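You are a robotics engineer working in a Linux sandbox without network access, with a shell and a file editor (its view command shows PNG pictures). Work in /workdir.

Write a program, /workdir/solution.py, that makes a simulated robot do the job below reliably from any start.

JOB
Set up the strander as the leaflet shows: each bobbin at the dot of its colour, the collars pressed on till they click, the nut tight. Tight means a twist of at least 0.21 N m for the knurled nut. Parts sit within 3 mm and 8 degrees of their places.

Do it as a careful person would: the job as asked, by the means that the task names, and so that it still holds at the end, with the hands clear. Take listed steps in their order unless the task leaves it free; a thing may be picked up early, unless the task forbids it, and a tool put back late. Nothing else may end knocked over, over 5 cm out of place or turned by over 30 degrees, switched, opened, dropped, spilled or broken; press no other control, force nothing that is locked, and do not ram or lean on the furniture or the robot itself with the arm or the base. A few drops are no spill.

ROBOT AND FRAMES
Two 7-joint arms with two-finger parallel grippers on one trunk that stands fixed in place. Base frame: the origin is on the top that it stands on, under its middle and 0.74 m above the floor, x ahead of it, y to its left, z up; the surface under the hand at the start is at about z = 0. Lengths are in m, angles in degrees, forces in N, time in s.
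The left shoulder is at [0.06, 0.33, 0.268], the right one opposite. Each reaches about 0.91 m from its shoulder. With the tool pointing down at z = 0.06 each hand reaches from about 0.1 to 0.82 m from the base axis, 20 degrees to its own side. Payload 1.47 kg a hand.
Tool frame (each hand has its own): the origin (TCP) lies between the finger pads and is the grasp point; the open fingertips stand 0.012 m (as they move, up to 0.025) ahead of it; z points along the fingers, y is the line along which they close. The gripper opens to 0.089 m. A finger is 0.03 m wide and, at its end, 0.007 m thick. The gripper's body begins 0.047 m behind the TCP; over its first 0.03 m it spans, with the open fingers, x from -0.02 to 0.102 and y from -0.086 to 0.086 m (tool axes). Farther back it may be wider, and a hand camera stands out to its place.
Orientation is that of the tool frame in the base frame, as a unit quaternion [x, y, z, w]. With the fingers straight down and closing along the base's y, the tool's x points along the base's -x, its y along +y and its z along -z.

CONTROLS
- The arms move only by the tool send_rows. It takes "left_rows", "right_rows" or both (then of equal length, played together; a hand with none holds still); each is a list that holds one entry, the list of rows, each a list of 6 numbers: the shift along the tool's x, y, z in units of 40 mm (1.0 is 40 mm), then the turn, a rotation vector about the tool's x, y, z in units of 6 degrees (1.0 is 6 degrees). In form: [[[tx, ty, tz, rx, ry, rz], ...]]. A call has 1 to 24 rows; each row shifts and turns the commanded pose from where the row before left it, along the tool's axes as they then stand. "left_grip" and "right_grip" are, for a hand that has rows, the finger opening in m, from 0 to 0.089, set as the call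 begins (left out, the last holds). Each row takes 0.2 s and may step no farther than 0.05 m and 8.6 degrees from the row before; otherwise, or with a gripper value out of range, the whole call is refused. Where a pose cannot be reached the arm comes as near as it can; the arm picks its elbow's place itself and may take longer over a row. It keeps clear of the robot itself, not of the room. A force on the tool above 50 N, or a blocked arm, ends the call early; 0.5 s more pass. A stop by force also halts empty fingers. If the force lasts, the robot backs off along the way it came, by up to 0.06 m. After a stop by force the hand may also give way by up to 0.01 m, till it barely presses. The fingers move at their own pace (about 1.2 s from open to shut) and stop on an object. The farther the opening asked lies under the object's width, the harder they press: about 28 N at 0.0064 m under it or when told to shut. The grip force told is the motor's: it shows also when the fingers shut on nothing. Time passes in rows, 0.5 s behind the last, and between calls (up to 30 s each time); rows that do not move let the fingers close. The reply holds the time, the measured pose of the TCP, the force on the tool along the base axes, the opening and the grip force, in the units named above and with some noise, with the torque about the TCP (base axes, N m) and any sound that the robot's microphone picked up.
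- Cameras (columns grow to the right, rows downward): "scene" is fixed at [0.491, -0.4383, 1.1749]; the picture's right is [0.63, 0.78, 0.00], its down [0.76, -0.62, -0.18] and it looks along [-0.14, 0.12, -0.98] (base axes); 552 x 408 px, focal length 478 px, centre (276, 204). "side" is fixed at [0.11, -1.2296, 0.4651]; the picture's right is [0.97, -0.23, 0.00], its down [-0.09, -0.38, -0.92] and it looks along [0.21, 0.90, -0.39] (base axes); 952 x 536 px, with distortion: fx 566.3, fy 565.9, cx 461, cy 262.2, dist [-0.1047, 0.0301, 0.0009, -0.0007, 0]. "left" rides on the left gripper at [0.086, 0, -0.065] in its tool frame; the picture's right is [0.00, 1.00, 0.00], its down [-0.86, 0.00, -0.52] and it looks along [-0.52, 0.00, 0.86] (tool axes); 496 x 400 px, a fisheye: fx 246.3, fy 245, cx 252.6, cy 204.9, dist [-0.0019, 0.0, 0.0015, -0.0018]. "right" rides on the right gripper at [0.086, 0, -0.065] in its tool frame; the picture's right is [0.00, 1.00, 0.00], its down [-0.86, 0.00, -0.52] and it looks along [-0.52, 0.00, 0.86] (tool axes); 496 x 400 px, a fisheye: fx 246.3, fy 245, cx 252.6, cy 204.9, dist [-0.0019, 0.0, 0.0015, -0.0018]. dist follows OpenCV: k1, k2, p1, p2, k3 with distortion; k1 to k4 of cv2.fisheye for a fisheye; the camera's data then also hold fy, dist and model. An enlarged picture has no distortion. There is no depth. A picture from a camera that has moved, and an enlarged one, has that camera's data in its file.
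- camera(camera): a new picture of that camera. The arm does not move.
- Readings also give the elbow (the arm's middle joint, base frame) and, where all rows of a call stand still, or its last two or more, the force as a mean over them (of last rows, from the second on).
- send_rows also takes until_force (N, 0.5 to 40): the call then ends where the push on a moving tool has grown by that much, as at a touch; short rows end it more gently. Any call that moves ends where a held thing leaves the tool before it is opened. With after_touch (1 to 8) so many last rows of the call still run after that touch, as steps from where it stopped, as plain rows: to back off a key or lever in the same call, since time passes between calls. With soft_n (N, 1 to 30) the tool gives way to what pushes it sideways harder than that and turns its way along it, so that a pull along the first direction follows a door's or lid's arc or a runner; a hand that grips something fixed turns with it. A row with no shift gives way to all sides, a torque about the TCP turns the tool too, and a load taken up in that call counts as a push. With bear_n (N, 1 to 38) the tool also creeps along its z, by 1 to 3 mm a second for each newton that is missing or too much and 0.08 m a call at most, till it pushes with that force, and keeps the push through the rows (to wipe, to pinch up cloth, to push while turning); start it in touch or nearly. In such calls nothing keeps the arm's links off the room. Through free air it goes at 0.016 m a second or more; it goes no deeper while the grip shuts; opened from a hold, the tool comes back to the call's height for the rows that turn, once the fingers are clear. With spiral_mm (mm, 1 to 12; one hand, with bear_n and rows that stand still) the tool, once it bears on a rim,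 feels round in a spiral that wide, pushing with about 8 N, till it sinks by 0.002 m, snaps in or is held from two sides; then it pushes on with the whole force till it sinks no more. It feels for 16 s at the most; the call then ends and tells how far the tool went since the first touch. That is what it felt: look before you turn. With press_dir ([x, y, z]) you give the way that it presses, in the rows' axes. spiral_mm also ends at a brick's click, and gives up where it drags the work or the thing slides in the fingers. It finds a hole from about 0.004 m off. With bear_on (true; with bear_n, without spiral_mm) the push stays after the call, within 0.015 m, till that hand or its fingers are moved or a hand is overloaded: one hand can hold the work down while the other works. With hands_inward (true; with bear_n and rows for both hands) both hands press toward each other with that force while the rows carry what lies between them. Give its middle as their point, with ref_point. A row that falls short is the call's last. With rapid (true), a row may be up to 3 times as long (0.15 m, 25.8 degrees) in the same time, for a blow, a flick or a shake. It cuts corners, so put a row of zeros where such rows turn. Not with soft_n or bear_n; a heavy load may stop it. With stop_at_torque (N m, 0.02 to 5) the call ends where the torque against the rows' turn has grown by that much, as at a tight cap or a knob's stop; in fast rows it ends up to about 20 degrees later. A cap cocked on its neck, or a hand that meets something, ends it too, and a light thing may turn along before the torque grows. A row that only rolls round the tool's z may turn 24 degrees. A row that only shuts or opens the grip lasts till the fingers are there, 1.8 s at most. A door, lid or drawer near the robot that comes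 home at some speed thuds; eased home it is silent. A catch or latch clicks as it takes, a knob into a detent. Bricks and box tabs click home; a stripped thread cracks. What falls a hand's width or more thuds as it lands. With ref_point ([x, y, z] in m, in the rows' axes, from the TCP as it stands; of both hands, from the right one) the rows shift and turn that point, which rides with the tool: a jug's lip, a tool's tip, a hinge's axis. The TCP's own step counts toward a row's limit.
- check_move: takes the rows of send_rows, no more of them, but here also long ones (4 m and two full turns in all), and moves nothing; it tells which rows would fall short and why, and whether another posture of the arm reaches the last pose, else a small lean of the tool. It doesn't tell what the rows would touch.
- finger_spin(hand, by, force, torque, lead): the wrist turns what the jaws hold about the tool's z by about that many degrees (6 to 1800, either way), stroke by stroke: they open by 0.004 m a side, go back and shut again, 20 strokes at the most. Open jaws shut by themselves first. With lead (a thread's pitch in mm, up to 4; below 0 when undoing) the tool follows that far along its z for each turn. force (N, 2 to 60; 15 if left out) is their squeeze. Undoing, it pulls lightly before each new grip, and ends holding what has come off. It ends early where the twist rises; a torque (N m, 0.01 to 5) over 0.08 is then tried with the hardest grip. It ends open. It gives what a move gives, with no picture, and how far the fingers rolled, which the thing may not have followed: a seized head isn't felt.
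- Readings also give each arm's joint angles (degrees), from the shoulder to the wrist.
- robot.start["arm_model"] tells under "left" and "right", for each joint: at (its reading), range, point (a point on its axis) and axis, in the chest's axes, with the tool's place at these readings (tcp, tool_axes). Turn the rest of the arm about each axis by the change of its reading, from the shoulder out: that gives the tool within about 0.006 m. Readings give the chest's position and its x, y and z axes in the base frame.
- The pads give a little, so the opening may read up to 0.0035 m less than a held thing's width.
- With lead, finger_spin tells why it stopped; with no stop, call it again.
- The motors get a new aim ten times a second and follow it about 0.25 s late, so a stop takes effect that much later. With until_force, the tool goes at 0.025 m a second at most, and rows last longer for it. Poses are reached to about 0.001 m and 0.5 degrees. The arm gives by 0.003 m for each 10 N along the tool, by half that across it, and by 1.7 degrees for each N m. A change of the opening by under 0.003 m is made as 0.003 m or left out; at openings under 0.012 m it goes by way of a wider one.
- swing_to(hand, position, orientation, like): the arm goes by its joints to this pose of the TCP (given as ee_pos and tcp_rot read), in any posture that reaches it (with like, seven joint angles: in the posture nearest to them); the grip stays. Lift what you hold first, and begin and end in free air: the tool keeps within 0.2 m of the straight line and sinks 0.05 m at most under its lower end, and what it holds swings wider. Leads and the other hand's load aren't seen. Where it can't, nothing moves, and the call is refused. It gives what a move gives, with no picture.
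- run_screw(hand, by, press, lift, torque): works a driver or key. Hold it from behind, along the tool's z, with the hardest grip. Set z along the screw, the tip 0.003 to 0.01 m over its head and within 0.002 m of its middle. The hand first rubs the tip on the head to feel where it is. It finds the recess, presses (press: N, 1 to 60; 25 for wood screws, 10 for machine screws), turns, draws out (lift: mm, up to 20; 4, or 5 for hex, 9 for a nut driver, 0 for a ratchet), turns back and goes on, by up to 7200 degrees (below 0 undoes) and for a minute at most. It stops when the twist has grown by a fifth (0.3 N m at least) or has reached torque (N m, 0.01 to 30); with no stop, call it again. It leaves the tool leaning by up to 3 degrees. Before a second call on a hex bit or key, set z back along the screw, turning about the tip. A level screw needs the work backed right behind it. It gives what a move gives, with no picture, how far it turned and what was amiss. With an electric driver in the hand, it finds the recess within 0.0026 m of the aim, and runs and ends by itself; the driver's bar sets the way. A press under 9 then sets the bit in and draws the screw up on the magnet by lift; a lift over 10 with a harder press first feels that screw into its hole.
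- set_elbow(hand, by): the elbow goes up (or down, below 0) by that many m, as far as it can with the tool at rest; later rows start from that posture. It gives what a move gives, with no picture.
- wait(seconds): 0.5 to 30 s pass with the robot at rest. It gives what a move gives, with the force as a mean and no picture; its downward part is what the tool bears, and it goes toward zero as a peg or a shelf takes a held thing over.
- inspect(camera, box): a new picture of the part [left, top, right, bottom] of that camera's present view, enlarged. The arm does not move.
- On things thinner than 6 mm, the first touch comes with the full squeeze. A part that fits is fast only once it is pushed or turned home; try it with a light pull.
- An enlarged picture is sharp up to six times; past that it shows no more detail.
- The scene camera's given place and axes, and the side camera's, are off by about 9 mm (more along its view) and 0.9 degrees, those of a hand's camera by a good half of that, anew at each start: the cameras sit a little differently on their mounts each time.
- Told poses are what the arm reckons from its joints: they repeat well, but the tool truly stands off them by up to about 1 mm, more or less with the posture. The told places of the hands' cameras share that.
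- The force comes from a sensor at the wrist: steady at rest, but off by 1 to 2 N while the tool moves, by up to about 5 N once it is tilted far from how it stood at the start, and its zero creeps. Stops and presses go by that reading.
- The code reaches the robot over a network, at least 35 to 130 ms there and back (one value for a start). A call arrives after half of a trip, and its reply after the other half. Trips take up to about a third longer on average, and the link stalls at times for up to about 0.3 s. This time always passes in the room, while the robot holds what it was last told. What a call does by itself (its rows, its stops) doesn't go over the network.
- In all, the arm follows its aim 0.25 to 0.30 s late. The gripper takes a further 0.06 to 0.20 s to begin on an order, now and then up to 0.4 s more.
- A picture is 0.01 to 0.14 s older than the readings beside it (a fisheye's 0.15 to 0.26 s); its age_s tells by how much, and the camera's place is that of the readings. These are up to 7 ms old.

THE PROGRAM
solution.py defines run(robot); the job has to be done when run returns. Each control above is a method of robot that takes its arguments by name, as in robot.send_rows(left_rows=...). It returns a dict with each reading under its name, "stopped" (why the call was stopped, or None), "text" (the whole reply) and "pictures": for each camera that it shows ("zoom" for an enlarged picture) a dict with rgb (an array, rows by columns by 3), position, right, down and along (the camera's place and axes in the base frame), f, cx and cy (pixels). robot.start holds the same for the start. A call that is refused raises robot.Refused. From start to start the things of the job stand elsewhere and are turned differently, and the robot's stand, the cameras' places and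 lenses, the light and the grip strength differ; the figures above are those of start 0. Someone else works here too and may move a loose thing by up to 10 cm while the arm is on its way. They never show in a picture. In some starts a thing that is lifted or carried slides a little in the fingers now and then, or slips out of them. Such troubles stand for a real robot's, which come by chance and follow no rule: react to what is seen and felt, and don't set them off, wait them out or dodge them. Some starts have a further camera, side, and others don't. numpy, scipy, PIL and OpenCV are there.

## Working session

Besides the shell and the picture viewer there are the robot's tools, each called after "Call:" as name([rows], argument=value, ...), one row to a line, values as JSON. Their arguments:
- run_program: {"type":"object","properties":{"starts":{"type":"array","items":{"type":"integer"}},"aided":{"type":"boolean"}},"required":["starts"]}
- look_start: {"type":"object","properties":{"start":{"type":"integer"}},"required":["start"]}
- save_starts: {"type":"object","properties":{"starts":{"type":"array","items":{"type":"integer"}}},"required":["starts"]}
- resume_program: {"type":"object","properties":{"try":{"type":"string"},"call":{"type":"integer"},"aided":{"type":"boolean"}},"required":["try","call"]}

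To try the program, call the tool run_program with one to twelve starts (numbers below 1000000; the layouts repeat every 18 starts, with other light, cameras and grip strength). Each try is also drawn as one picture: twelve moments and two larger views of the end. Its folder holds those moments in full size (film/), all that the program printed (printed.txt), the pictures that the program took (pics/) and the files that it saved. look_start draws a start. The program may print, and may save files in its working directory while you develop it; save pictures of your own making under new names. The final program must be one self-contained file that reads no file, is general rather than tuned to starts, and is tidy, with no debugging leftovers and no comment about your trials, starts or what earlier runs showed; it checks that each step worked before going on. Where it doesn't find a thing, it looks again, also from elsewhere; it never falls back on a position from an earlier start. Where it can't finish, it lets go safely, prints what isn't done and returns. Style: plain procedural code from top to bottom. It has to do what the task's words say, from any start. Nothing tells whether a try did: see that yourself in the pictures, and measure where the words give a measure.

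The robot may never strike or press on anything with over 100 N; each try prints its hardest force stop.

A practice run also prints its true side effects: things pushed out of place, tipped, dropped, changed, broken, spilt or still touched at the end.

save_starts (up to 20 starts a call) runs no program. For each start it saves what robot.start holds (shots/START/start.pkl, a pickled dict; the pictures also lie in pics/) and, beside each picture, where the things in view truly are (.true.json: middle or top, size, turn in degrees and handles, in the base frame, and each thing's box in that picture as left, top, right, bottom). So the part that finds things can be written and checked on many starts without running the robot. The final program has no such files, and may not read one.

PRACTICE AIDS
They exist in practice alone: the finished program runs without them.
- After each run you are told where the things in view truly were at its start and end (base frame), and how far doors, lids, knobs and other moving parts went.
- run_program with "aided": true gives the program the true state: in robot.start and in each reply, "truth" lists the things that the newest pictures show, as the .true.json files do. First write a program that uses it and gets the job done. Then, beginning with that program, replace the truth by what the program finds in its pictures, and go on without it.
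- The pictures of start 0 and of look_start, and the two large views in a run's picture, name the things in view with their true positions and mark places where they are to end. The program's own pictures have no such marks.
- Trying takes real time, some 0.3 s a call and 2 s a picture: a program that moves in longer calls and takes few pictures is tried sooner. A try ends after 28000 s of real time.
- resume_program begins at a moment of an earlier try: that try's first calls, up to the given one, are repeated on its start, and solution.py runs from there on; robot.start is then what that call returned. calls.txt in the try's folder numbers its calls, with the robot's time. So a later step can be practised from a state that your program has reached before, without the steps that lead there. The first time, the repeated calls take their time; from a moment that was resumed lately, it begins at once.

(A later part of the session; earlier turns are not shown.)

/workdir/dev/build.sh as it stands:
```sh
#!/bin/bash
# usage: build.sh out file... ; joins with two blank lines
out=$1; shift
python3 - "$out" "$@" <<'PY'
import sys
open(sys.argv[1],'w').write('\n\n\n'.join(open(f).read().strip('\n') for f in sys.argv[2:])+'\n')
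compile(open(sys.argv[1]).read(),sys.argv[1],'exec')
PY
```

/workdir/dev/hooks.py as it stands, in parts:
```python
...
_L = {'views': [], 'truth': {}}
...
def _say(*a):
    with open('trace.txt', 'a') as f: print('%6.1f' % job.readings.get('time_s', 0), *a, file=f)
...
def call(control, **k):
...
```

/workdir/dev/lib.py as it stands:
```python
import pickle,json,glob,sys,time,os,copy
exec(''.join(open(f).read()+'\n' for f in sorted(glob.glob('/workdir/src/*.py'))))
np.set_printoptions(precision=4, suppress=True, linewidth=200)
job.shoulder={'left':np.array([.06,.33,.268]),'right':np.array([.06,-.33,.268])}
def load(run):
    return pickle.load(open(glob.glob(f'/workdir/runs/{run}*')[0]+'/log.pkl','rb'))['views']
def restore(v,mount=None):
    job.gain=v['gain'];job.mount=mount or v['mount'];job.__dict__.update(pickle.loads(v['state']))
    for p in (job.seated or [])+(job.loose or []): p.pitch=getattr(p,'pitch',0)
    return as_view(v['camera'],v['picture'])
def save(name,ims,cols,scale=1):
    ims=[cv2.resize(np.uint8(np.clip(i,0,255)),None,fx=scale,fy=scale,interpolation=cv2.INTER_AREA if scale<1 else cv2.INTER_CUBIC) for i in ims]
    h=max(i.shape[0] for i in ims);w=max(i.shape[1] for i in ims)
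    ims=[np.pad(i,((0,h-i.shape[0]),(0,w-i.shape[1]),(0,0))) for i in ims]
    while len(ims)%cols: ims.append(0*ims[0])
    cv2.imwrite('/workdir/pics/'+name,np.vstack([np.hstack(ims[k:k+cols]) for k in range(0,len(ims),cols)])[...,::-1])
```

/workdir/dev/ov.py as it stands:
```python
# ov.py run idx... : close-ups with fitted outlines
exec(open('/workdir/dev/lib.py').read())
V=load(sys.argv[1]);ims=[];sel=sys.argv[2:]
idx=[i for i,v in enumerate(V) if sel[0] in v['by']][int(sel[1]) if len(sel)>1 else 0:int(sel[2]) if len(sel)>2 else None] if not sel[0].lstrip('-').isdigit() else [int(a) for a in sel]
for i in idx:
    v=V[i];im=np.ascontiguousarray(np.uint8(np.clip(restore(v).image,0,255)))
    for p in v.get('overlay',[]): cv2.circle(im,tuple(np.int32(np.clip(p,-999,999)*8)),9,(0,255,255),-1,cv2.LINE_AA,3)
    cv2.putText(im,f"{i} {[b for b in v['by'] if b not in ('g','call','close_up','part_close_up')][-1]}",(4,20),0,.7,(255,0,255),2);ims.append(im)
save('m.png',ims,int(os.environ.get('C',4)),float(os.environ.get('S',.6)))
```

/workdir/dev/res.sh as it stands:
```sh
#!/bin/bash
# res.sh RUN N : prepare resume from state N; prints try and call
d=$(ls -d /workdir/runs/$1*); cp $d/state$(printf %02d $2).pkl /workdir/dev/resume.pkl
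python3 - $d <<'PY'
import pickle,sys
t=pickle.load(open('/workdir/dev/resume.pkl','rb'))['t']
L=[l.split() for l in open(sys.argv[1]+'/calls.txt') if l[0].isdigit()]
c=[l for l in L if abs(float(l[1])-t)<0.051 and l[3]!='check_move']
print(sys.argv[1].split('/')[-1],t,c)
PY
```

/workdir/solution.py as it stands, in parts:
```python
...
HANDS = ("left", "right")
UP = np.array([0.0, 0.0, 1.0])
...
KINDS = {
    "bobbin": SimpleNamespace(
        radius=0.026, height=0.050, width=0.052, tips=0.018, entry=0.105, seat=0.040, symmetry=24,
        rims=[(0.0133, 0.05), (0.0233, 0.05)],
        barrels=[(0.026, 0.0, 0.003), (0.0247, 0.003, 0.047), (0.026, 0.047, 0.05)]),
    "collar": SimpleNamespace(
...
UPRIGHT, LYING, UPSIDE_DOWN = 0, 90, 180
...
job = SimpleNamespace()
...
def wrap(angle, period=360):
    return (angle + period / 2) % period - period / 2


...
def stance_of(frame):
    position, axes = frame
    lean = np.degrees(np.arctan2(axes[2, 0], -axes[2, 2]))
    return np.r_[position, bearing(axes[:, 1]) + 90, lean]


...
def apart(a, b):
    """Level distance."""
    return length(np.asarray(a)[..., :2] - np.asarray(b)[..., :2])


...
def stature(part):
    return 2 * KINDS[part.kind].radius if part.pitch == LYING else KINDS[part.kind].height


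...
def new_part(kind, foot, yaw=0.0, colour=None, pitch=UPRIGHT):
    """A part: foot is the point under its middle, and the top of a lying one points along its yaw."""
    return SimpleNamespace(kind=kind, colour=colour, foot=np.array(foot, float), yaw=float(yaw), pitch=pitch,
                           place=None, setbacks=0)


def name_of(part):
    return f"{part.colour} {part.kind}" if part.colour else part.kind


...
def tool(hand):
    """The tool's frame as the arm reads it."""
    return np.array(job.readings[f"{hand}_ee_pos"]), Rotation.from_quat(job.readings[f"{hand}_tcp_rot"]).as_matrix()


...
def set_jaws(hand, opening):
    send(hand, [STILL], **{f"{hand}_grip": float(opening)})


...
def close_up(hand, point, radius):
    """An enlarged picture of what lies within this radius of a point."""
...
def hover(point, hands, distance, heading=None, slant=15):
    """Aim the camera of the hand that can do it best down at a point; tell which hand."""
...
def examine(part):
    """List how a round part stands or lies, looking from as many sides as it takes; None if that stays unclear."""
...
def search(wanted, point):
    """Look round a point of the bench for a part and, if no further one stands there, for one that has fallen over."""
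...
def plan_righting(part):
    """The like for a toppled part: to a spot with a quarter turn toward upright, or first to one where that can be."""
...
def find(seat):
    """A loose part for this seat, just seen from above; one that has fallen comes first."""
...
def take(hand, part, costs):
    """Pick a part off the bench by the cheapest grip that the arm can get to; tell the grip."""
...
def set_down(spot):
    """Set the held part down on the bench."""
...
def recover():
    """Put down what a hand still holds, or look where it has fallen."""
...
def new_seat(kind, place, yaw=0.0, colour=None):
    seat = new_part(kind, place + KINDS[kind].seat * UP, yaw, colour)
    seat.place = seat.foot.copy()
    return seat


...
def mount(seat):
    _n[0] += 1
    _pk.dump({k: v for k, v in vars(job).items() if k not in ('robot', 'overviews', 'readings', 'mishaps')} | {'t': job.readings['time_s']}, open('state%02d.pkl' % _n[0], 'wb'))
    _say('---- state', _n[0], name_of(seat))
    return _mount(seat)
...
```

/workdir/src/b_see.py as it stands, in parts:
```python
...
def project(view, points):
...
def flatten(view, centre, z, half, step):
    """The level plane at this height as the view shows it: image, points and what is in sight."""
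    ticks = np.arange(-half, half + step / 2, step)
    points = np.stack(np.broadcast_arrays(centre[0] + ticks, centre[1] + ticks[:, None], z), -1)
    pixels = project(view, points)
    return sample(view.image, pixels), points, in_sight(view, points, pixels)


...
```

```bash
cd /workdir; grep "SHOW\|lower\|SETB\|scene" runs/038_start115/trace.txt | cut -c1-190
```

```text
1230.0 SHOW taken [([0.14, -0.13, 0.072], 14, 82.0)] F [ 1.   0.8 -3.4] torque [0.04, 0.03, 0.07] w 0.0395 [ 0.14   -0.1294  0.0915 81.4883  0.1615]
1234.5 lower 0.6 mm
1238.1 SHOW regripped [([0.14, -0.13, 0.008], 0, 81.0)] F [ 0.7  0.  -0.1] torque [-0.03, 0.09, 0.01] w 0.0395 [ 0.1408 -0.1281  0.0263 81.4015  0.    ]
1238.9 SHOW up 5 [([0.14, -0.13, 0.012], 0, 81.0)] F [ 0.3 -0.3 -3.4] torque [0.01, 0.01, 0.03] w 0.0395 [ 0.1406 -0.1281  0.0308 81.4015  0.    ]
1239.8 SHOW up 10 [([0.14, -0.13, 0.017], 0, 81.0)] F [ 0.6 -0.3 -3.4] torque [0.01, 0.05, 0.02] w 0.0395 [ 0.1404 -0.1287  0.0363 81.4015  0.    ]
1240.6 SHOW up 15 [([0.14, -0.13, 0.023], 0, 81.0)] F [ 0.7 -0.3 -3.3] torque [0.0, 0.07, 0.03] w 0.0395 [ 0.1406 -0.1284  0.0421 81.4015  0.    ]
1241.4 SHOW up 20 [([0.14, -0.13, 0.028], 0, 81.0)] F [ 0.3 -0.4 -3.5] torque [0.03, 0.01, 0.01] w 0.0395 [ 0.1405 -0.1287  0.0466 81.4015  0.    ]
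1242.3 SHOW up 25 [([0.14, -0.131, 0.033], 2, 81.0)] F [ 0.  -0.6 -4.2] torque [0.1, -0.04, 0.01] w 0.0395 [ 0.1404 -0.129   0.0516 81.4015  0.1616]
1243.1 SHOW up 30 [([0.14, -0.13, 0.037], 4, 81.0)] F [ 0.5 -0.1 -4.3] torque [0.1, 0.02, 0.02] w 0.0395 [ 0.1408 -0.1284  0.0563 81.4015  0.1616]
1243.9 SHOW up 35 [([0.14, -0.13, 0.042], 6, 82.0)] F [ 1.6 -0.6 -4. ] torque [0.1, -0.02, 0.2] w 0.04 [ 0.1407 -0.1284  0.0617 81.5629  0.1736]
1244.8 SHOW up 40 [([0.14, -0.131, 0.048], 8, 82.0)] F [ 1.2 -0.9 -3.9] torque [0.05, -0.03, 0.19] w 0.04 [ 0.1407 -0.1288  0.0667 81.5629  0.1736]
1245.7 SHOW up 45 [([0.14, -0.13, 0.052], 9, 82.0)] F [ 0.6 -0.7 -4.1] torque [0.12, -0.01, 0.05] w 0.04 [ 0.1407 -0.1282  0.0712 81.4015  0.1616]
1246.5 SHOW up 50 [([0.14, -0.13, 0.057], 11, 82.0)] F [ 0.9  0.1 -3.9] torque [0.12, 0.0, 0.07] w 0.0395 [ 0.1408 -0.1284  0.0765 81.4015  0.1616]
1247.3 SHOW up 55 [([0.14, -0.131, 0.063], 13, 82.0)] F [ 0.7  0.2 -4.3] torque [0.05, 0.0, 0.07] w 0.0395 [ 0.1408 -0.1285  0.082  81.4883  0.1615]
1248.2 SHOW up 60 [([0.14, -0.131, 0.067], 15, 82.0)] F [ 0.7 -0.5 -4.6] torque [0.13, 0.03, 0.05] w 0.0395 [ 0.141  -0.1287  0.0867 81.4015  0.1616]
1249.0 SHOW up 65 [([0.14, -0.131, 0.072], 16, 82.0)] F [ 0.5  0.2 -3. ] torque [0.02, 0.02, 0.04] w 0.0395 [ 0.1409 -0.1287  0.0919 81.4015  0.1616]
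1249.0   picture 17 camera scene
1249.0   picture 18 inspect scene
1253.5 lower 0.4 mm
1257.2 SHOW regripped [([0.14, -0.13, 0.008], 0, 81.0)] F [ 0.3 -0.3 -0.8] torque [0.0, 0.03, 0.01] w 0.0395 [ 0.1408 -0.1285  0.0268 81.4015 -0.1616]
1259.6 SHOW slow [([0.141, -0.13, 0.072], 15, 82.0)] F [ 0.9  0.1 -3.6] torque [0.01, 0.07, 0.03] w 0.0395 [ 0.141  -0.1282  0.0914 81.4015  0.    ]
1264.1 lower 1.1 mm
1267.7 SHOW regripped [([0.15, -0.101, 0.008], 0, 81.0)] F [ 0.3 -0.3 -0.3] torque [0.05, 0.01, 0.05] w 0.0395 [ 0.151  -0.0991  0.0266 81.4015 -0.0122]
1269.5 SHOW fast, moved [([0.15, -0.1, 0.073], 0, 81.0)] F [ 0.1 -0.6 -3.3] torque [0.06, -0.03, 0.03] w 0.0395 [ 0.1505 -0.098   0.0918 81.4015 -0.0122]
```

```bash
cd /workdir; C=2 S=1.2 python3 dev/ov.py 038_start115 16 18; python3 - <<'EOF'
import pickle
s=pickle.load(open('/workdir/shots/7/start.pkl','rb'))
print(s['chest position'], s['arm_model']['right']['point'][:2], s['arm_model']['left']['point'][:2])
d=pickle.load(open('/workdir/dev/resume115.pkl','rb'));print(d['shoulder'])
EOF
```

```text
[-0.0, -0.0, 0.268] [[0.06, -0.33, 0.0], [0.06, -0.33, 0.0]] [[0.06, 0.33, 0.0], [0.06, 0.33, 0.0]]
{'left': array([0.06  , 0.33  , 0.2681]), 'right': array([ 0.06  , -0.33  ,  0.2681])}
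```

View /workdir/pics/m.png

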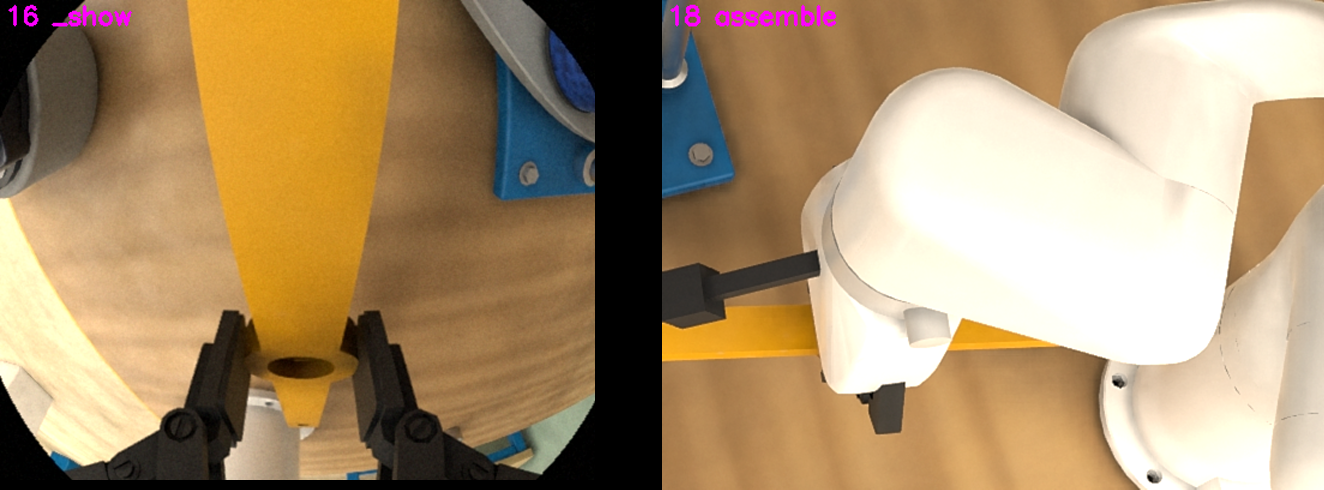

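```bash
cd /workdir; dev/res.sh 033_start112 1; cp dev/resume.pkl dev/resume112.pkl; cat > dev/z_exp7.py <<'EOF'
def prepare():
    vars(job).update(_pk.load(open('/workdir/dev/resume112.pkl', 'rb')))
def withdraw(): pass
def _tilt(hand, part):
    r = call('camera', camera=hand)
    return [(t['name'], t['centre'], t['tilt'], t['yaw']) for t in r['truth'] if apart(t['centre'], part.foot) < 0.02]
def _views(part, tag, headings):
    r = KINDS[part.kind].radius
    for h in headings:
        for slant, d in ((25, 0.16), (35, 0.14)):
            try:
                mid = part.foot + stature(part) / 2 * UP
                hand = hover(mid, HANDS, d + r, h, slant)
                close_up(hand, mid, r * 1.6)
                _say('VIEW', tag, name_of(part), part.pitch, round(part.yaw), 'heading', stance_of(tool(hand))[3:], len(_L['views']) - 1)
            except Setback as e:
                _say('no view', e)
    _say('TRUTH', _tilt(hand, part))
def assemble():
    for kind, colour in (('die', None), ('collar', None), ('bobbin', 'yellow')):
        seat = new_seat(kind, job.strander.centre, colour=colour)
        part = find(seat)
        set_jaws('left', 0.085); set_jaws('right', 0.085)
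        _views(part, 'up', [0])
        part.pitch = UPSIDE_DOWN
        for _ in range(4):
            part, hand, costs, goal = plan_righting(part)
            take(hand, part, costs)
            set_down(goal)
            part = goal
            set_jaws(hand, 0.085)
            _views(part, 'turned', [part.yaw, part.yaw + 90, part.yaw + 180] if part.pitch else [0])
            if not part.pitch: break
EOF
dev/build.sh solution.py src/*.py dev/hooks.py dev/z_exp7.py
```

```text
033_start112 131.3 [['99', '131.3', 's', 'wait'], ['100', '131.3', 's', 'inspect']]
```

Call:
resume_program(try="033_start112", call=100, aided=true)

```text
start 112: the program ran to its end; ended at 308 s after 149 calls; force stops 0; side effects: none; picture: runs/039_start112/film.png
truly, at the start (base frame, m): red core bobbin middle [0.464, 0.332, 0.025], turned -177.0 degrees; blue core bobbin middle [0.182, 0.145, 0.025], turned -166.0 degrees; yellow core bobbin middle [0.237, 0.234, 0.025], turned 106.0 degrees; green core bobbin middle [0.433, 0.424, 0.025], turned 148.0 degrees; brown core bobbin middle [0.283, 0.373, 0.025], turned 121.0 degrees; white core bobbin middle [0.381, 0.301, 0.025], turned -33.0 degrees; lay plate middle [0.434, -0.216, 0.009], turned -86.0 degrees; die bridge middle [0.277, -0.42, 0.008], turned -160.0 degrees; closing die middle [0.432, -0.116, 0.011], turned -4.0 degrees; locking collar middle [0.211, -0.176, 0.008], turned -157.0 degrees; locking collar middle [0.21, -0.222, 0.008], turned 178.0 degrees; locking collar middle [0.315, -0.313, 0.008], turned 160.0 degrees; locking collar middle [0.413, -0.055, 0.008], turned 44.0 degrees; locking collar middle [0.351, -0.24, 0.008], turned 160.0 degrees; locking collar middle [0.267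, -0.313, 0.008], turned -126.0 degrees; knurled nut middle [0.552, -0.318, 0.011], turned -36.0 degrees
truly, at the end (base frame, m): red core bobbin middle [0.464, 0.332, 0.025], turned -177.0 degrees; blue core bobbin middle [0.182, 0.145, 0.025], turned -166.0 degrees; yellow core bobbin middle [0.237, 0.234, 0.025], turned 106.0 degrees; green core bobbin middle [0.433, 0.424, 0.025], turned 148.0 degrees; brown core bobbin middle [0.283, 0.373, 0.025], turned 121.0 degrees; white core bobbin middle [0.381, 0.301, 0.025], turned -33.0 degrees; lay plate middle [0.434, -0.216, 0.009], turned -86.0 degrees; die bridge middle [0.277, -0.42, 0.008], turned -160.0 degrees; closing die middle [0.197, -0.1, 0.012], turned 30.0 degrees; locking collar middle [0.211, -0.176, 0.008], turned -157.0 degrees; locking collar middle [0.21, -0.222, 0.008], turned 178.0 degrees; locking collar middle [0.315, -0.313, 0.008], turned 160.0 degrees; locking collar middle [0.413, -0.055, 0.008], turned 44.0 degrees; locking collar middle [0.351, -0.24, 0.008], turned 160.0 degrees; locking collar middle [0.267, -0.313, 0.008], turned -126.0 degrees; knurled nut middle [0.552, -0.318, 0.011], turned -36.0 degrees
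Giving up: the die is not where it was. Not done: red bobbin, blue bobbin, yellow bobbin, green bobbin, brown bobbin, white bobbin, collar, collar, collar, collar, collar, collar, plate, nut, bridge, die.
real 228 s, robot 308 s
```

```bash
cd /workdir; grep "VIEW\|TRUTH\|SETB\|no view" runs/039_start112/trace.txt | cut -c1-150
```

```text
 173.6 VIEW up die 0 0 heading [-0.2294  0.2294] 1
 176.7 VIEW up die 0 0 heading [-0.2294  0.2294] 2
 176.7 TRUTH [('closing die', [0.432, -0.116, 0.011], 0, -4.0)]
 267.8 VIEW turned die 90 300 heading [-60.0012   0.1412] 5
 271.6 VIEW turned die 90 300 heading [-60.0012   0.1412] 6
 276.9 VIEW turned die 90 300 heading [29.6562  0.0293] 7
 279.9 VIEW turned die 90 300 heading [29.6562  0.0293] 8
 286.1 VIEW turned die 90 300 heading [119.842   -0.2559] 9
 289.1 VIEW turned die 90 300 heading [119.842   -0.2559] 10
 289.1 TRUTH [('closing die', [0.197, -0.1, 0.012], 90, 30.0)]
 308.1 SETBACK in take the die is not where it was
```

```bash
cd /workdir; C=4 S=0.66 python3 dev/ov.py 039_start112 1 2 5 6 7 9 10 12; grep -v "send_\|set_e" runs/039_start112/trace.txt | tail -32 | cut -c1-200
```

```text
 176.7 plan_righting ('die', array([ 0.4323, -0.1169,  0.    ]), 180, 300, 'right', 'cost 7.1', array([ 180., -122.]), 'to', (array([ 0.2, -0.1,  0. ]), 90, 300.0))
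 198.9 park left
 222.1   picture 4 inspect right
 222.1 measure ('die', array([-0.8,  0.2,  0. ]), np.float64(300.0), 0.87)
 230.0 take ('die', array([  -0.0182,    0.0001,   -0.0072,  180.0975, -122.0838]))
 244.6 lower 0.7 mm
 246.7 set_down ('die', 90)
 248.3 park left
 267.8   picture 5 inspect right
 267.8 VIEW turned die 90 300 heading [-60.0012   0.1412] 5
 267.8 park left
 271.6   picture 6 inspect right
 271.6 VIEW turned die 90 300 heading [-60.0012   0.1412] 6
 271.6 park left
 276.9   picture 7 inspect right
 276.9 VIEW turned die 90 300 heading [29.6562  0.0293] 7
 276.9 park left
 279.9   picture 8 inspect right
 279.9 VIEW turned die 90 300 heading [29.6562  0.0293] 8
 279.9 park left
 286.1   picture 9 inspect right
 286.1 VIEW turned die 90 300 heading [119.842   -0.2559] 9
 286.1 park left
 289.1   picture 10 inspect right
 289.1 VIEW turned die 90 300 heading [119.842   -0.2559] 10
 289.1   picture 11 camera right
 289.1 TRUTH [('closing die', [0.197, -0.1, 0.012], 90, 30.0)]
 289.1 plan_righting ('die', array([ 0.2, -0.1,  0. ]), 90, 300, 'right', 'cost 1.8', array([ 0., 65.]), 'to', (array([ 0.15, -0.15,  0.  ]), 0, 0.0))
 289.1 park left
 308.1   picture 12 inspect right
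 308.1 measure ('die', None, None, 0.25)
 308.1 SETBACK in take the die is not where it was
```

View /workdir/pics/m.png

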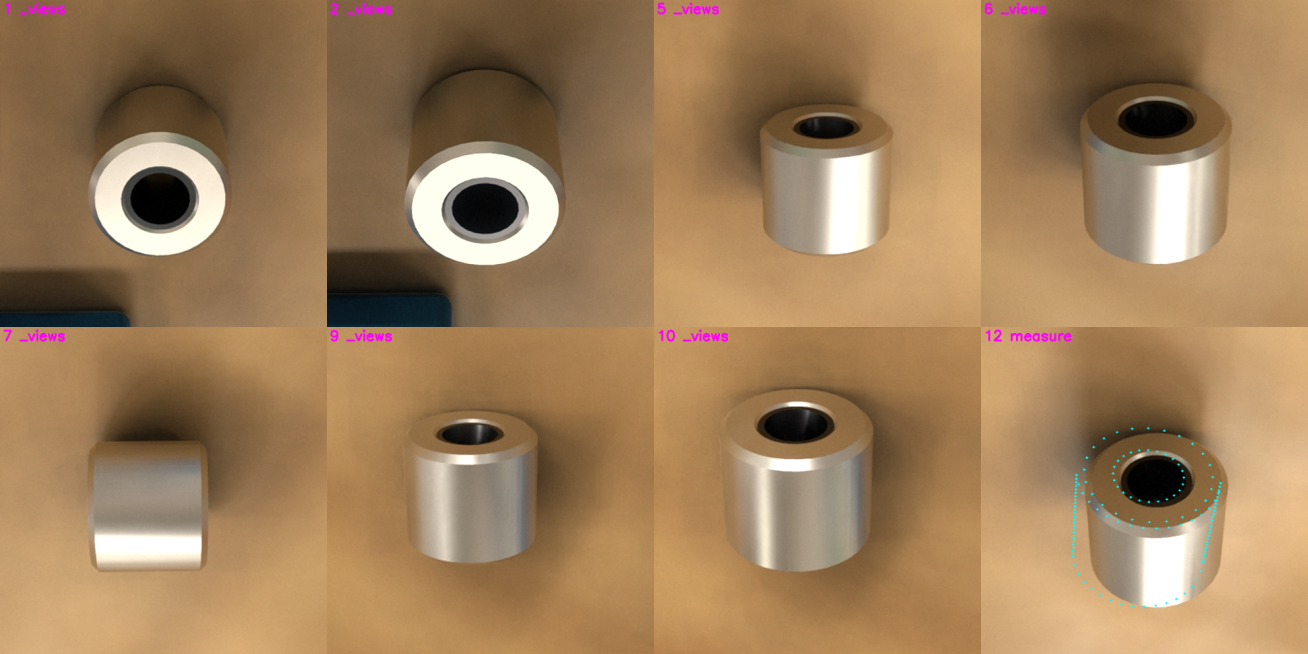

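```bash
cd /workdir; python3 - <<'EOF'
s=open('dev/z_exp7.py').read()
s=s.replace("(('die', None), ('collar', None), ('bobbin', 'yellow'))","(('collar', None), ('bobbin', 'yellow'))").replace("for _ in range(4):","for _ in range(1):").replace("((25, 0.16), (35, 0.14))","((35, 0.13),)").replace("[part.yaw, part.yaw + 90, part.yaw + 180]","[part.yaw, part.yaw + 90, part.yaw + 180, part.yaw + 270]").replace("r * 1.6","r * 1.5")
open('dev/z_exp7.py','w').write(s)
EOF
dev/build.sh solution.py src/*.py dev/hooks.py dev/z_exp7.py
```

```text
(no output)
```

Call:
resume_program(try="033_start112", call=100, aided=true)

```text
start 112: the program ran to its end; ended at 169 s after 36 calls; force stops 0; side effects: sc collar4 is still touched; picture: runs/040_start112/film.png
truly, at the start (base frame, m): red core bobbin middle [0.464, 0.332, 0.025], turned -177.0 degrees; blue core bobbin middle [0.182, 0.145, 0.025], turned -166.0 degrees; yellow core bobbin middle [0.237, 0.234, 0.025], turned 106.0 degrees; green core bobbin middle [0.433, 0.424, 0.025], turned 148.0 degrees; brown core bobbin middle [0.283, 0.373, 0.025], turned 121.0 degrees; white core bobbin middle [0.381, 0.301, 0.025], turned -33.0 degrees; lay plate middle [0.434, -0.216, 0.009], turned -86.0 degrees; die bridge middle [0.277, -0.42, 0.008], turned -160.0 degrees; closing die middle [0.432, -0.116, 0.011], turned -4.0 degrees; locking collar middle [0.211, -0.176, 0.008], turned -157.0 degrees; locking collar middle [0.21, -0.222, 0.008], turned 178.0 degrees; locking collar middle [0.315, -0.313, 0.008], turned 160.0 degrees; locking collar middle [0.413, -0.055, 0.008], turned 44.0 degrees; locking collar middle [0.351, -0.24, 0.008], turned 160.0 degrees; locking collar middle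 [0.267, -0.313, 0.008], turned -126.0 degrees; knurled nut middle [0.552, -0.318, 0.011], turned -36.0 degrees
truly, at the end (base frame, m): red core bobbin middle [0.464, 0.332, 0.025], turned -177.0 degrees; blue core bobbin middle [0.182, 0.145, 0.025], turned -166.0 degrees; yellow core bobbin middle [0.237, 0.234, 0.025], turned 106.0 degrees; green core bobbin middle [0.433, 0.424, 0.025], turned 148.0 degrees; brown core bobbin middle [0.283, 0.373, 0.025], turned 121.0 degrees; white core bobbin middle [0.381, 0.301, 0.025], turned -33.0 degrees; lay plate middle [0.434, -0.216, 0.009], turned -86.0 degrees; die bridge middle [0.277, -0.42, 0.008], turned -160.0 degrees; closing die middle [0.432, -0.116, 0.011], turned -4.0 degrees; locking collar middle [0.211, -0.176, 0.008], turned -157.0 degrees; locking collar middle [0.21, -0.222, 0.008], turned 178.0 degrees; locking collar middle [0.315, -0.313, 0.008], turned 160.0 degrees; locking collar middle [0.413, -0.055, 0.008], turned 44.0 degrees; locking collar middle [0.351, -0.241, 0.068], turned 161.0 degrees; locking collar middle [0.267, -0.313, 0.008], turned -126.0 degrees; knurled nut middle [0.552, -0.318, 0.011], turned -36.0 degrees
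Giving up: the right hand falls short. Not done: red bobbin, blue bobbin, yellow bobbin, green bobbin, brown bobbin, white bobbin, collar, collar, collar, collar, collar, collar, plate, nut, bridge, die.
real 34 s, robot 168 s
```

```bash
cd /workdir; grep "VIEW\|TRUTH\|SETB\|no view\|plan_r" runs/040_start112/trace.txt | cut -c1-190; C=4 S=0.75 python3 dev/ov.py 040_start112 $(grep "VIEW turned" runs/040_start112/trace.txt | awk '{print $NF}')
```

```text
 144.9 VIEW up collar 0 0 heading [0.     0.2292] 1
 144.9 TRUTH [('locking collar', [0.351, -0.24, 0.008], 0, 160.0)]
 144.9 plan_righting ('collar', array([ 0.3512, -0.2407,  0.    ]), 180, 150, 'right', 'cost 6.1', array([ 180., -115.]), 'to', (array([ 0.4, -0.3,  0. ]), 90, 90.0))
 168.5 SETBACK in take the right hand falls shortTraceback (most recent call last):
  File "/workdir/dev/ov.py", line 4, in <module>
    idx=[i for i,v in enumerate(V) if sel[0] in v['by']][int(sel[1]) if len(sel)>1 else 0:int(sel[2]) if len(sel)>2 else None] if not sel[0].lstrip('-').isdigit() else [int(a) for a in sel]
                                                                                                                                      ~~~^^^
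IndexError: list index out of range
```

View /workdir/pics/m.png

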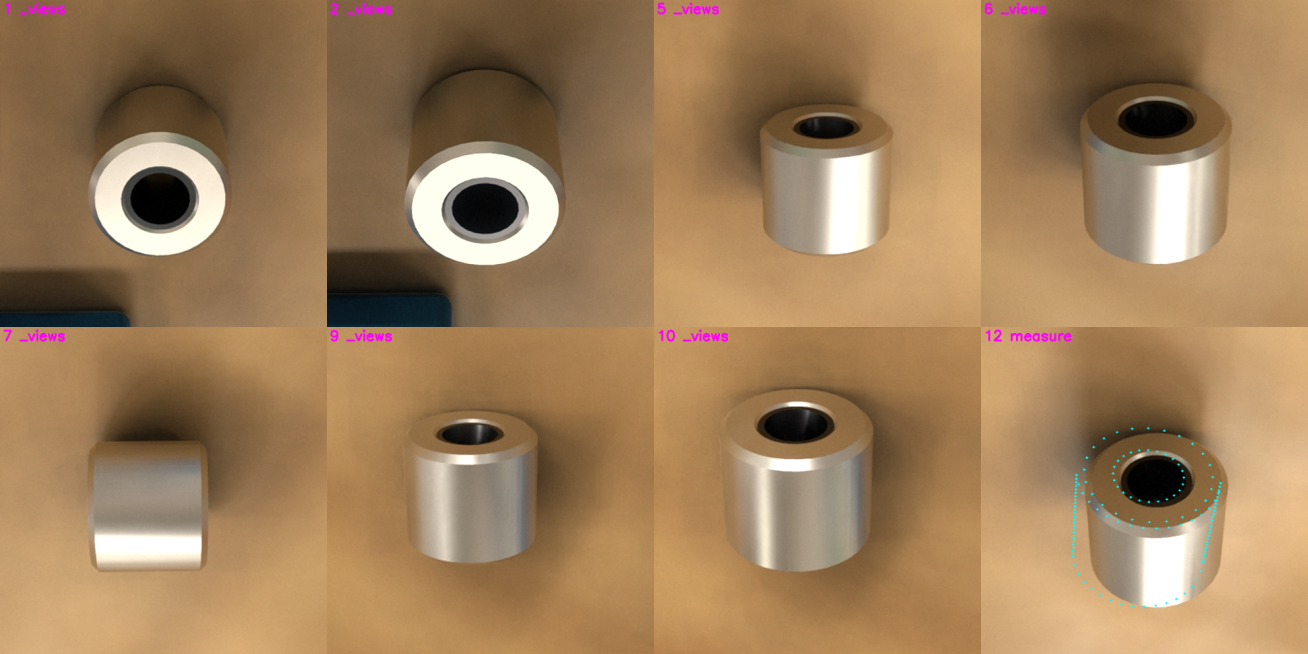

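```bash
cd /workdir; sed -n '/plan_r/,$p' runs/040_start112/trace.txt | cut -c1-330
```

```text
 144.9 plan_righting ('collar', array([ 0.3512, -0.2407,  0.    ]), 180, 150, 'right', 'cost 6.1', array([ 180., -115.]), 'to', (array([ 0.4, -0.3,  0. ]), 90, 90.0))
 144.9 park left
 148.5    send_ r 1 {'right_grip': 0.034} [ 0.3464 -0.241   0.0581  0.      0.2292] F [-0.1, 0.8, -0.1] w 0.0335 J [37, -13, -22, 163, -10, 30, 24] 
 149.4    send_ r 1  [ 0.3461 -0.2403  0.0868  0.      0.3438] F [0.1, 0.9, 0.0] w 0.0335 J [36, -20, -20, 162, -11, 37, 26] 
 150.5    send_ r 3  [ 0.3437 -0.2378  0.0889 -5.3025 11.7194] F [-0.4, 0.5, 0.3] w 0.0335 J [28, -26, -11, 170, -22, 26, 42] 
 151.7    send_ r 3  [  0.3413  -0.236    0.0899 -13.7886  29.6439] F [-0.3, 1.2, 0.1] w 0.0335 J [5, -32, 17, 179, -46, 11, 79] 
 152.8    set_e r  {'by': 0.15} [  0.3415  -0.2361   0.0898 -13.7921  29.534 ] F [-0.2, 0.7, -0.1] w 0.0335 J [18, -30, 1, 176, -63, 17, 91] ['right hand out of reach, approached as far as the arm can: row 1']
 153.9    send_ r 2  [  0.3392  -0.2338   0.0898 -18.9024  41.2973] F [0.0, 0.8, 0.6] w 0.0335 J [10, -30, 20, 176, -80, 21, 123] 
 154.7    set_e r  {'by': 0.15} [  0.339   -0.234    0.0896 -18.9489  41.2091] F [0.1, 0.5, 0.6] w 0.0335 J [11, -30, 20, 176, -79, 21, 123] ['right hand out of reach, approached as far as the arm can: row 1']
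 155.7    send_ r 2  [  0.3366  -0.2326   0.0895 -24.5294  53.3805] F [-0.3, 0.9, 0.3] w 0.0335 J [13, -24, 36, 174, -80, 37, 145] 
 156.7    set_e r  {'by': 0.15} [  0.3366  -0.2326   0.0894 -24.5404  53.2804] F [-0.1, 1.1, 0.3] w 0.0335 J [27, -22, 22, 174, -84, 43, 146] ['right hand out of reach, approached as far as the arm can: row 1']
 157.7    send_ r 2  [  0.3348  -0.2305   0.0906 -29.8419  64.9334] F [0.0, 1.7, 0.0] w 0.0335 J [29, -7, 32, 169, -80, 63, 161] 
 158.4    send_ r 1  [  0.3348  -0.2306   0.0906 -29.7988  64.8212] F [-0.2, 1.1, 0.0] w 0.0335 J [29, -7, 32, 169, -80, 63, 161] 
 159.5   picture 3 inspect right
 159.5 measure ('collar', array([-0.2, -0.9,  0. ]), np.float64(150.0), 0.74)
 160.4    send_ r 1  [  0.3347  -0.2315   0.0907 -29.7988  64.8212] F [-0.1, 1.1, 0.1] w 0.0335 J [29, -7, 32, 169, -80, 63, 161] 
 164.1    send_ r 14 {'until_force': 6} [  0.3346  -0.2316   0.0252 -29.7988  64.8212] F [-0.3, 1.2, 0.7] w 0.0335 J [-10, 38, 64, 163, -100, 98, 175] 
 165.3    send_ r 1 {'right_grip': 0.016} [  0.3351  -0.2326   0.025  -29.8674  64.999 ] F [-0.3, 1.7, 0.6] w 0.0236 J [-10, 38, 64, 163, -101, 98, 175] 
 166.2    send_ r 2  [  0.3348  -0.2323   0.0837 -29.774   65.0148] F [0.0, 0.4, 0.4] w 0.0236 J [-37, 27, 96, 168, -92, 92, 164] ["right hand out of reach, approached as far as the arm can: row 2 (row 2: the arm would meet the robot's body; short by 0.007 m and 0.0 degrees)"]
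 167.0    send_ r 1  [  0.335   -0.2321   0.084  -29.8674  64.999 ] F [0.1, 1.0, 0.2] w 0.0236 J [-37, 28, 96, 168, -92, 92, 164] ["right hand out of reach, approached as far as the arm can: row 1 (row 1: the arm would meet the robot's body; short by 0.006 m and 0.0 degrees)"]
 167.7    send_ r 1  [  0.3352  -0.2321   0.0847 -29.8674  64.999 ] F [0.0, 0.8, 0.4] w 0.0236 J [-38, 28, 96, 168, -92, 92, 164] ["right hand out of reach, approached as far as the arm can: row 1 (row 1: the arm would meet the robot's body; short by 0.007 m and 0.0 degrees)"]
 168.5    send_ r 1  [  0.3352  -0.232    0.0847 -29.8674  64.999 ] F [-0.1, 1.1, 0.2] w 0.0236 J [-38, 28, 96, 168, -92, 92, 164] ["right hand out of reach, approached as far as the arm can: row 1 (row 1: the arm would meet the robot's body; short by 0.006 m and 0.0 degrees)"]
 168.5 SETBACK in take the right hand falls short
```

```bash
cd /workdir; python3 - <<'EOF'
s=open('dev/z_exp7.py').read()
s=s[:s.index('def assemble')]+'''
def assemble():
    global SIDE_LEANS
    SIDE_LEANS = (-40, -32, 50, 58)
    for kind, colour in (('bobbin', 'yellow'), ('collar', None)):
        seat = new_seat(kind, job.strander.centre, colour=colour)
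        if kind == 'collar': job.loose = [p for p in job.loose if p.kind != 'collar' or p.foot[0] > 0.4] + [new_part('nut', p.foot) for p in job.loose if p.kind == 'collar' and p.foot[0] <= 0.4]
        part = find(seat)
        part.pitch = UPSIDE_DOWN
        try:
            part, hand, costs, goal = plan_righting(part)
            take(hand, part, costs)
            set_down(goal)
        except Setback:
            recover(); continue
        part = examine(goal)
        part.yaw = goal.yaw + wrap(part.yaw - goal.yaw, 180)
        set_jaws('left', 0.085); set_jaws('right', 0.085)
        _views(part, 'turned', [part.yaw, part.yaw + 90, part.yaw + 180, part.yaw + 270])
'''
open('dev/z_exp7.py','w').write(s)
EOF
dev/build.sh solution.py src/*.py dev/hooks.py dev/z_exp7.py
```

```text
(no output)
```

Call:
resume_program(try="033_start112", call=100, aided=true)

```text
start 112: the program ran to its end; ended at 271 s after 107 calls; force stops 0; side effects: none; picture: runs/041_start112/film.png
truly, at the start (base frame, m): red core bobbin middle [0.464, 0.332, 0.025], turned -177.0 degrees; blue core bobbin middle [0.182, 0.145, 0.025], turned -166.0 degrees; yellow core bobbin middle [0.237, 0.234, 0.025], turned 106.0 degrees; green core bobbin middle [0.433, 0.424, 0.025], turned 148.0 degrees; brown core bobbin middle [0.283, 0.373, 0.025], turned 121.0 degrees; white core bobbin middle [0.381, 0.301, 0.025], turned -33.0 degrees; lay plate middle [0.434, -0.216, 0.009], turned -86.0 degrees; die bridge middle [0.277, -0.42, 0.008], turned -160.0 degrees; closing die middle [0.432, -0.116, 0.011], turned -4.0 degrees; locking collar middle [0.211, -0.176, 0.008], turned -157.0 degrees; locking collar middle [0.21, -0.222, 0.008], turned 178.0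 degrees; locking collar middle [0.315, -0.313, 0.008], turned 160.0 degrees; locking collar middle [0.413, -0.055, 0.008], turned 44.0 degrees; locking collar middle [0.351, -0.24, 0.008], turned 160.0 degrees; locking collar middle [0.267, -0.313, 0.008], turned -126.0 degrees; knurled nut middle [0.552, -0.318, 0.011], turned -36.0 degrees
truly, at the end (base frame, m): red core bobbin middle [0.464, 0.332, 0.025], turned -177.0 degrees; blue core bobbin middle [0.182, 0.145, 0.025], turned -166.0 degrees; yellow core bobbin middle [0.301, 0.5, 0.026], turned -150.0 degrees; green core bobbin middle [0.433, 0.424, 0.025], turned 148.0 degrees; brown core bobbin middle [0.283, 0.373, 0.025], turned 121.0 degrees; white core bobbin middle [0.381, 0.301, 0.025], turned -33.0 degrees; lay plate middle [0.434, -0.216, 0.009], turned -86.0 degrees; die bridge middle [0.277, -0.42, 0.008], turned -160.0 degrees; closing die middle [0.432, -0.116, 0.011], turned -4.0 degrees; locking collar middle [0.211, -0.176, 0.008], turned -157.0 degrees; locking collar middle [0.21, -0.222, 0.008], turned 178.0 degrees; locking collar middle [0.315, -0.313, 0.008], turned 160.0 degrees; locking collar middle [0.413, -0.055, 0.008], turned 44.0 degrees; locking collar middle [0.351, -0.24, 0.008], turned 160.0 degrees; locking collar middle [0.267, -0.313, 0.008], turned -126.0 degrees; knurled nut middle [0.552, -0.318, 0.011], turned -36.0 degrees
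The strander is set up.
real 126 s, robot 271 s
```

```bash
cd /workdir; grep "VIEW\|TRUTH\|SETB\|no view\|plan_r" runs/041_start112/trace.txt | cut -c1-190; C=4 S=0.75 python3 dev/ov.py 041_start112 $(grep "VIEW turned" runs/041_start112/trace.txt | awk '{print $NF}')
```

```text
 137.2 plan_righting ('yellow bobbin', array([0.2376, 0.2338, 0.    ]), 180, 60, 'left', 'cost 8.6', array([ 180., -130.]), 'to', (array([0.3, 0.5, 0. ]), 90, 120.0))
 234.1 VIEW turned yellow bobbin 90 120 heading [119.7427  -0.0575] 3
 238.3 VIEW turned yellow bobbin 90 120 heading [164.939   -0.1587] 4
 249.1 VIEW turned yellow bobbin 90 120 heading [-60.1006   0.    ] 5
 254.4 VIEW turned yellow bobbin 90 120 heading [30.0179 -0.251 ] 6
 254.4 TRUTH [('yellow core bobbin', [0.301, 0.5, 0.026], 90, -150.0)]
 265.9 plan_righting ('collar', array([ 0.4138, -0.0552,  0.    ]), 180, 0, 'left', 'cost inf', array([ 0., 50.]), 'to', None)
 271.0 SETBACK in take the left hand finds no way
```

View /workdir/pics/m.png

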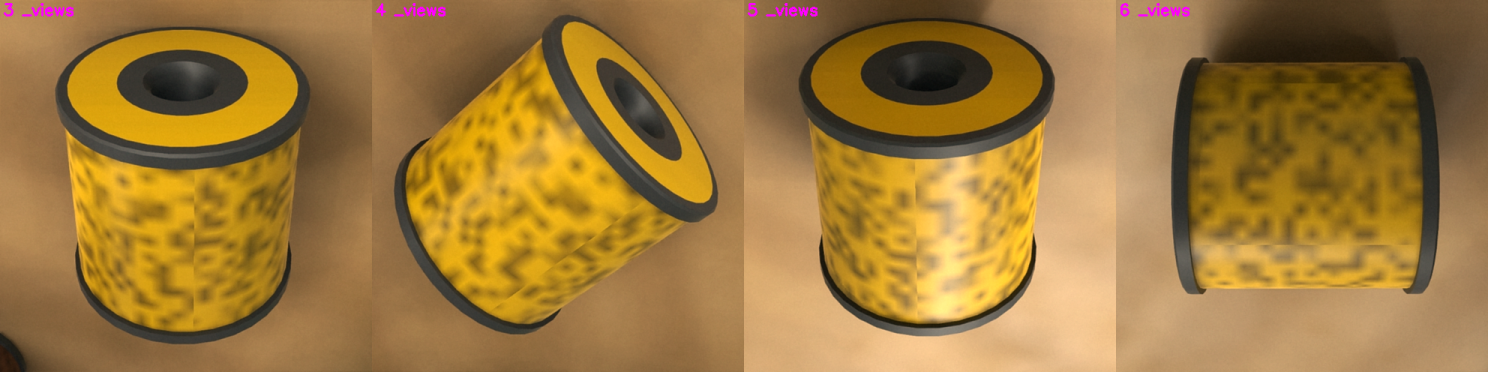

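```bash
cd /workdir; python3 - <<'EOF'
import glob,re,os
seen=set();n=0
for f in sorted(glob.glob('runs/0*/trace.txt')):
    d=os.path.dirname(f); L=open(f).read().split('\n')
    src=open(d+'/solution.py').read() if os.path.exists(d+'/solution.py') else ''
    inj='_drop' in src or 'inject' in src
    takes=sum(' take (' in l for l in L)
    if takes<8 or inj: continue
    n+=1; ev=[]
    last=None
    for i,l in enumerate(L):
        m=re.search(r" take \('([a-z ]+)'",l)
        if m: last=(m.group(1),float(l[:6]))
        if ('send_' in l and 'left the tool' in l):
            z=re.search(r'\[ *(-?[\d.]+) +(-?[\d.]+) +(-?[\d.]+)',l[l.find('} ')+1 if '} ' in l[:80] else 0:])
            st=[x for x in L[:i] if '---- state' in x]
            nxt=next((x for x in L[i:] if ' find (' in x),'')
            ev.append((st[-1].split()[4:] if st else '',float(l[:6]),'dt %.1f'%(float(l[:6])-last[1]) if last else '', z and z.groups(), nxt[nxt.find('find'):][:70]))
    print(d[5:],'takes',takes)
    for e in ev: print('     ',*e)
EOF
```

```text
016_start2 takes 11
      ['green', 'bobbin'] 327.6 dt 0.5 ('0.5862', '0.2779', '0.1058') 
016_start7 takes 15
019_start0 takes 15
      ['die'] 1241.5 dt 38.9 ('0.4515', '-0.4606', '0.1016') 
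019_start12 takes 16
019_start15 takes 18
019_start17 takes 18
      ['yellow', 'bobbin'] 305.6 dt 2.7 ('0.4185', '0.1756', '0.1245') 
      ['white', 'bobbin'] 436.0 dt 68.6 ('0.2569', '0.1893', '0.1071') 
019_start5 takes 17
024_start1 takes 17
      ['die'] 1428.2 dt 3.4 ('0.394', '-0.5717', '0.1566') find ('die', array([ 0.3291, -0.6268,  0.    ]), 0)
024_start10 takes 16
024_start11 takes 16
024_start13 takes 17
      ['green', 'bobbin'] 500.4 dt 6.2 ('0.4419', '-0.222', '0.1693') find ('green bobbin', array([ 0.4629, -0.1875,  0.    ]), 0)
024_start14 takes 18
      ['red', 'bobbin'] 190.5 dt 4.4 ('0.4122', '0.2054', '0.1678') find ('red bobbin', array([0.4895, 0.2116, 0.    ]), 90)
024_start16 takes 16
      ['plate'] 938.5 dt 146.7 ('0.3435', '-0.0322', '0.0984') find ('plate', array([ 0.3425, -0.0306, -0.    ]), 0)
024_start17 takes 18
      ['green', 'bobbin'] 296.5 dt 5.4 ('0.4368', '-0.0143', '0.1662') find ('green bobbin', array([0.455, 0.052, 0.   ]), 0)
024_start3 takes 16
024_start4 takes 16
      ['white', 'bobbin'] 449.3 dt 0.7 ('0.3804', '0.3015', '0.108') find ('white bobbin', array([0.3835, 0.2486, 0.    ]), 90)
      ['collar'] 782.1 dt 4.2 ('0.3522', '-0.1934', '0.1346') find ('collar', array([ 0.5211, -0.1316,  0.    ]), 0)
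      ['collar'] 936.9 dt 3.4 ('0.3073', '-0.1214', '0.2595') find ('collar', array([ 0.4138, -0.0543,  0.    ]), 0)
024_start6 takes 16
024_start8 takes 16
024_start9 takes 16
      ['red', 'bobbin'] 190.8  ('0.4443', '0.4158', '0.1064') find ('red bobbin', array([0.446 , 0.4168, 0.    ]), 0)
032_start123 takes 19
      ['die'] 1533.5 dt 4.9 ('0.2795', '-0.0465', '0.1532') find ('die', array([ 0.2202, -0.0938,  0.    ]), 90)
033_start112 takes 17
033_start115 takes 15
033_start123 takes 18
033_start217 takes 16
033_start219 takes 15
033_start222 takes 16
033_start224 takes 16
033_start225 takes 17
      ['yellow', 'bobbin'] 356.4 dt 1.6 ('0.2048', '0.5304', '0.1132') find ('yellow bobbin', array([0.2516, 0.5004, 0.    ]), 0)
033_start226 takes 17
      ['white', 'bobbin'] 810.1 dt 3.6 ('0.2972', '0.1699', '0.2697') find ('white bobbin', array([0.2953, 0.1967, 0.    ]), 0)
033_start227 takes 16
      ['collar'] 781.0 dt 2.6 ('0.2622', '-0.3753', '0.2307') find ('collar', array([ 0.2137, -0.3508, -0.    ]), 90)
033_start229 takes 16
033_start230 takes 16
```

```bash
cd /workdir; cat dev/lib.py | head -40; cat > /tmp/a.py <<'EOF'
exec(open('/workdir/dev/lib.py').read())
V=load('033_start219')
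v=V[64];view=restore(v)
print([(name_of(p),p.foot.round(3)) for p in job.loose])
die=np.array([0.355,-0.102,0.018])
print(project(view,die), view.position, apart(die,view.position)/(view.position[2]-0.018))
im,_,seen=flatten(view,die,0.018,0.05,0.00025)
save('m.png',[np.uint8(np.clip(view.image,0,255)),np.uint8(np.clip(im,0,255))],2,1)
EOF
python3 /tmp/a.py
```

```text
import pickle,json,glob,sys,time,os,copy
exec(''.join(open(f).read()+'\n' for f in sorted(glob.glob('/workdir/src/*.py'))))
np.set_printoptions(precision=4, suppress=True, linewidth=200)
job.shoulder={'left':np.array([.06,.33,.268]),'right':np.array([.06,-.33,.268])}
def load(run):
    return pickle.load(open(glob.glob(f'/workdir/runs/{run}*')[0]+'/log.pkl','rb'))['views']
def restore(v,mount=None):
    job.gain=v['gain'];job.mount=mount or v['mount'];job.__dict__.update(pickle.loads(v['state']))
    for p in (job.seated or [])+(job.loose or []): p.pitch=getattr(p,'pitch',0)
    return as_view(v['camera'],v['picture'])
def save(name,ims,cols,scale=1):
    ims=[cv2.resize(np.uint8(np.clip(i,0,255)),None,fx=scale,fy=scale,interpolation=cv2.INTER_AREA if scale<1 else cv2.INTER_CUBIC) for i in ims]
    h=max(i.shape[0] for i in ims);w=max(i.shape[1] for i in ims)
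    ims=[np.pad(i,((0,h-i.shape[0]),(0,w-i.shape[1]),(0,0))) for i in ims]
    while len(ims)%cols: ims.append(0*ims[0])
    cv2.imwrite('/workdir/pics/'+name,np.vstack([np.hstack(ims[k:k+cols]) for k in range(0,len(ims),cols)])[...,::-1])
[('plate', array([0.458, 0.057, 0.   ])), ('die', array([ 0.356, -0.102,  0.   ])), ('nut', array([ 0.552, -0.121,  0.   ])), ('bridge', array([ 0.11 , -0.135,  0.   ]))]
[407.6057 161.7187] [0.5245 0.0221 0.2656] 0.8486383254701639
```

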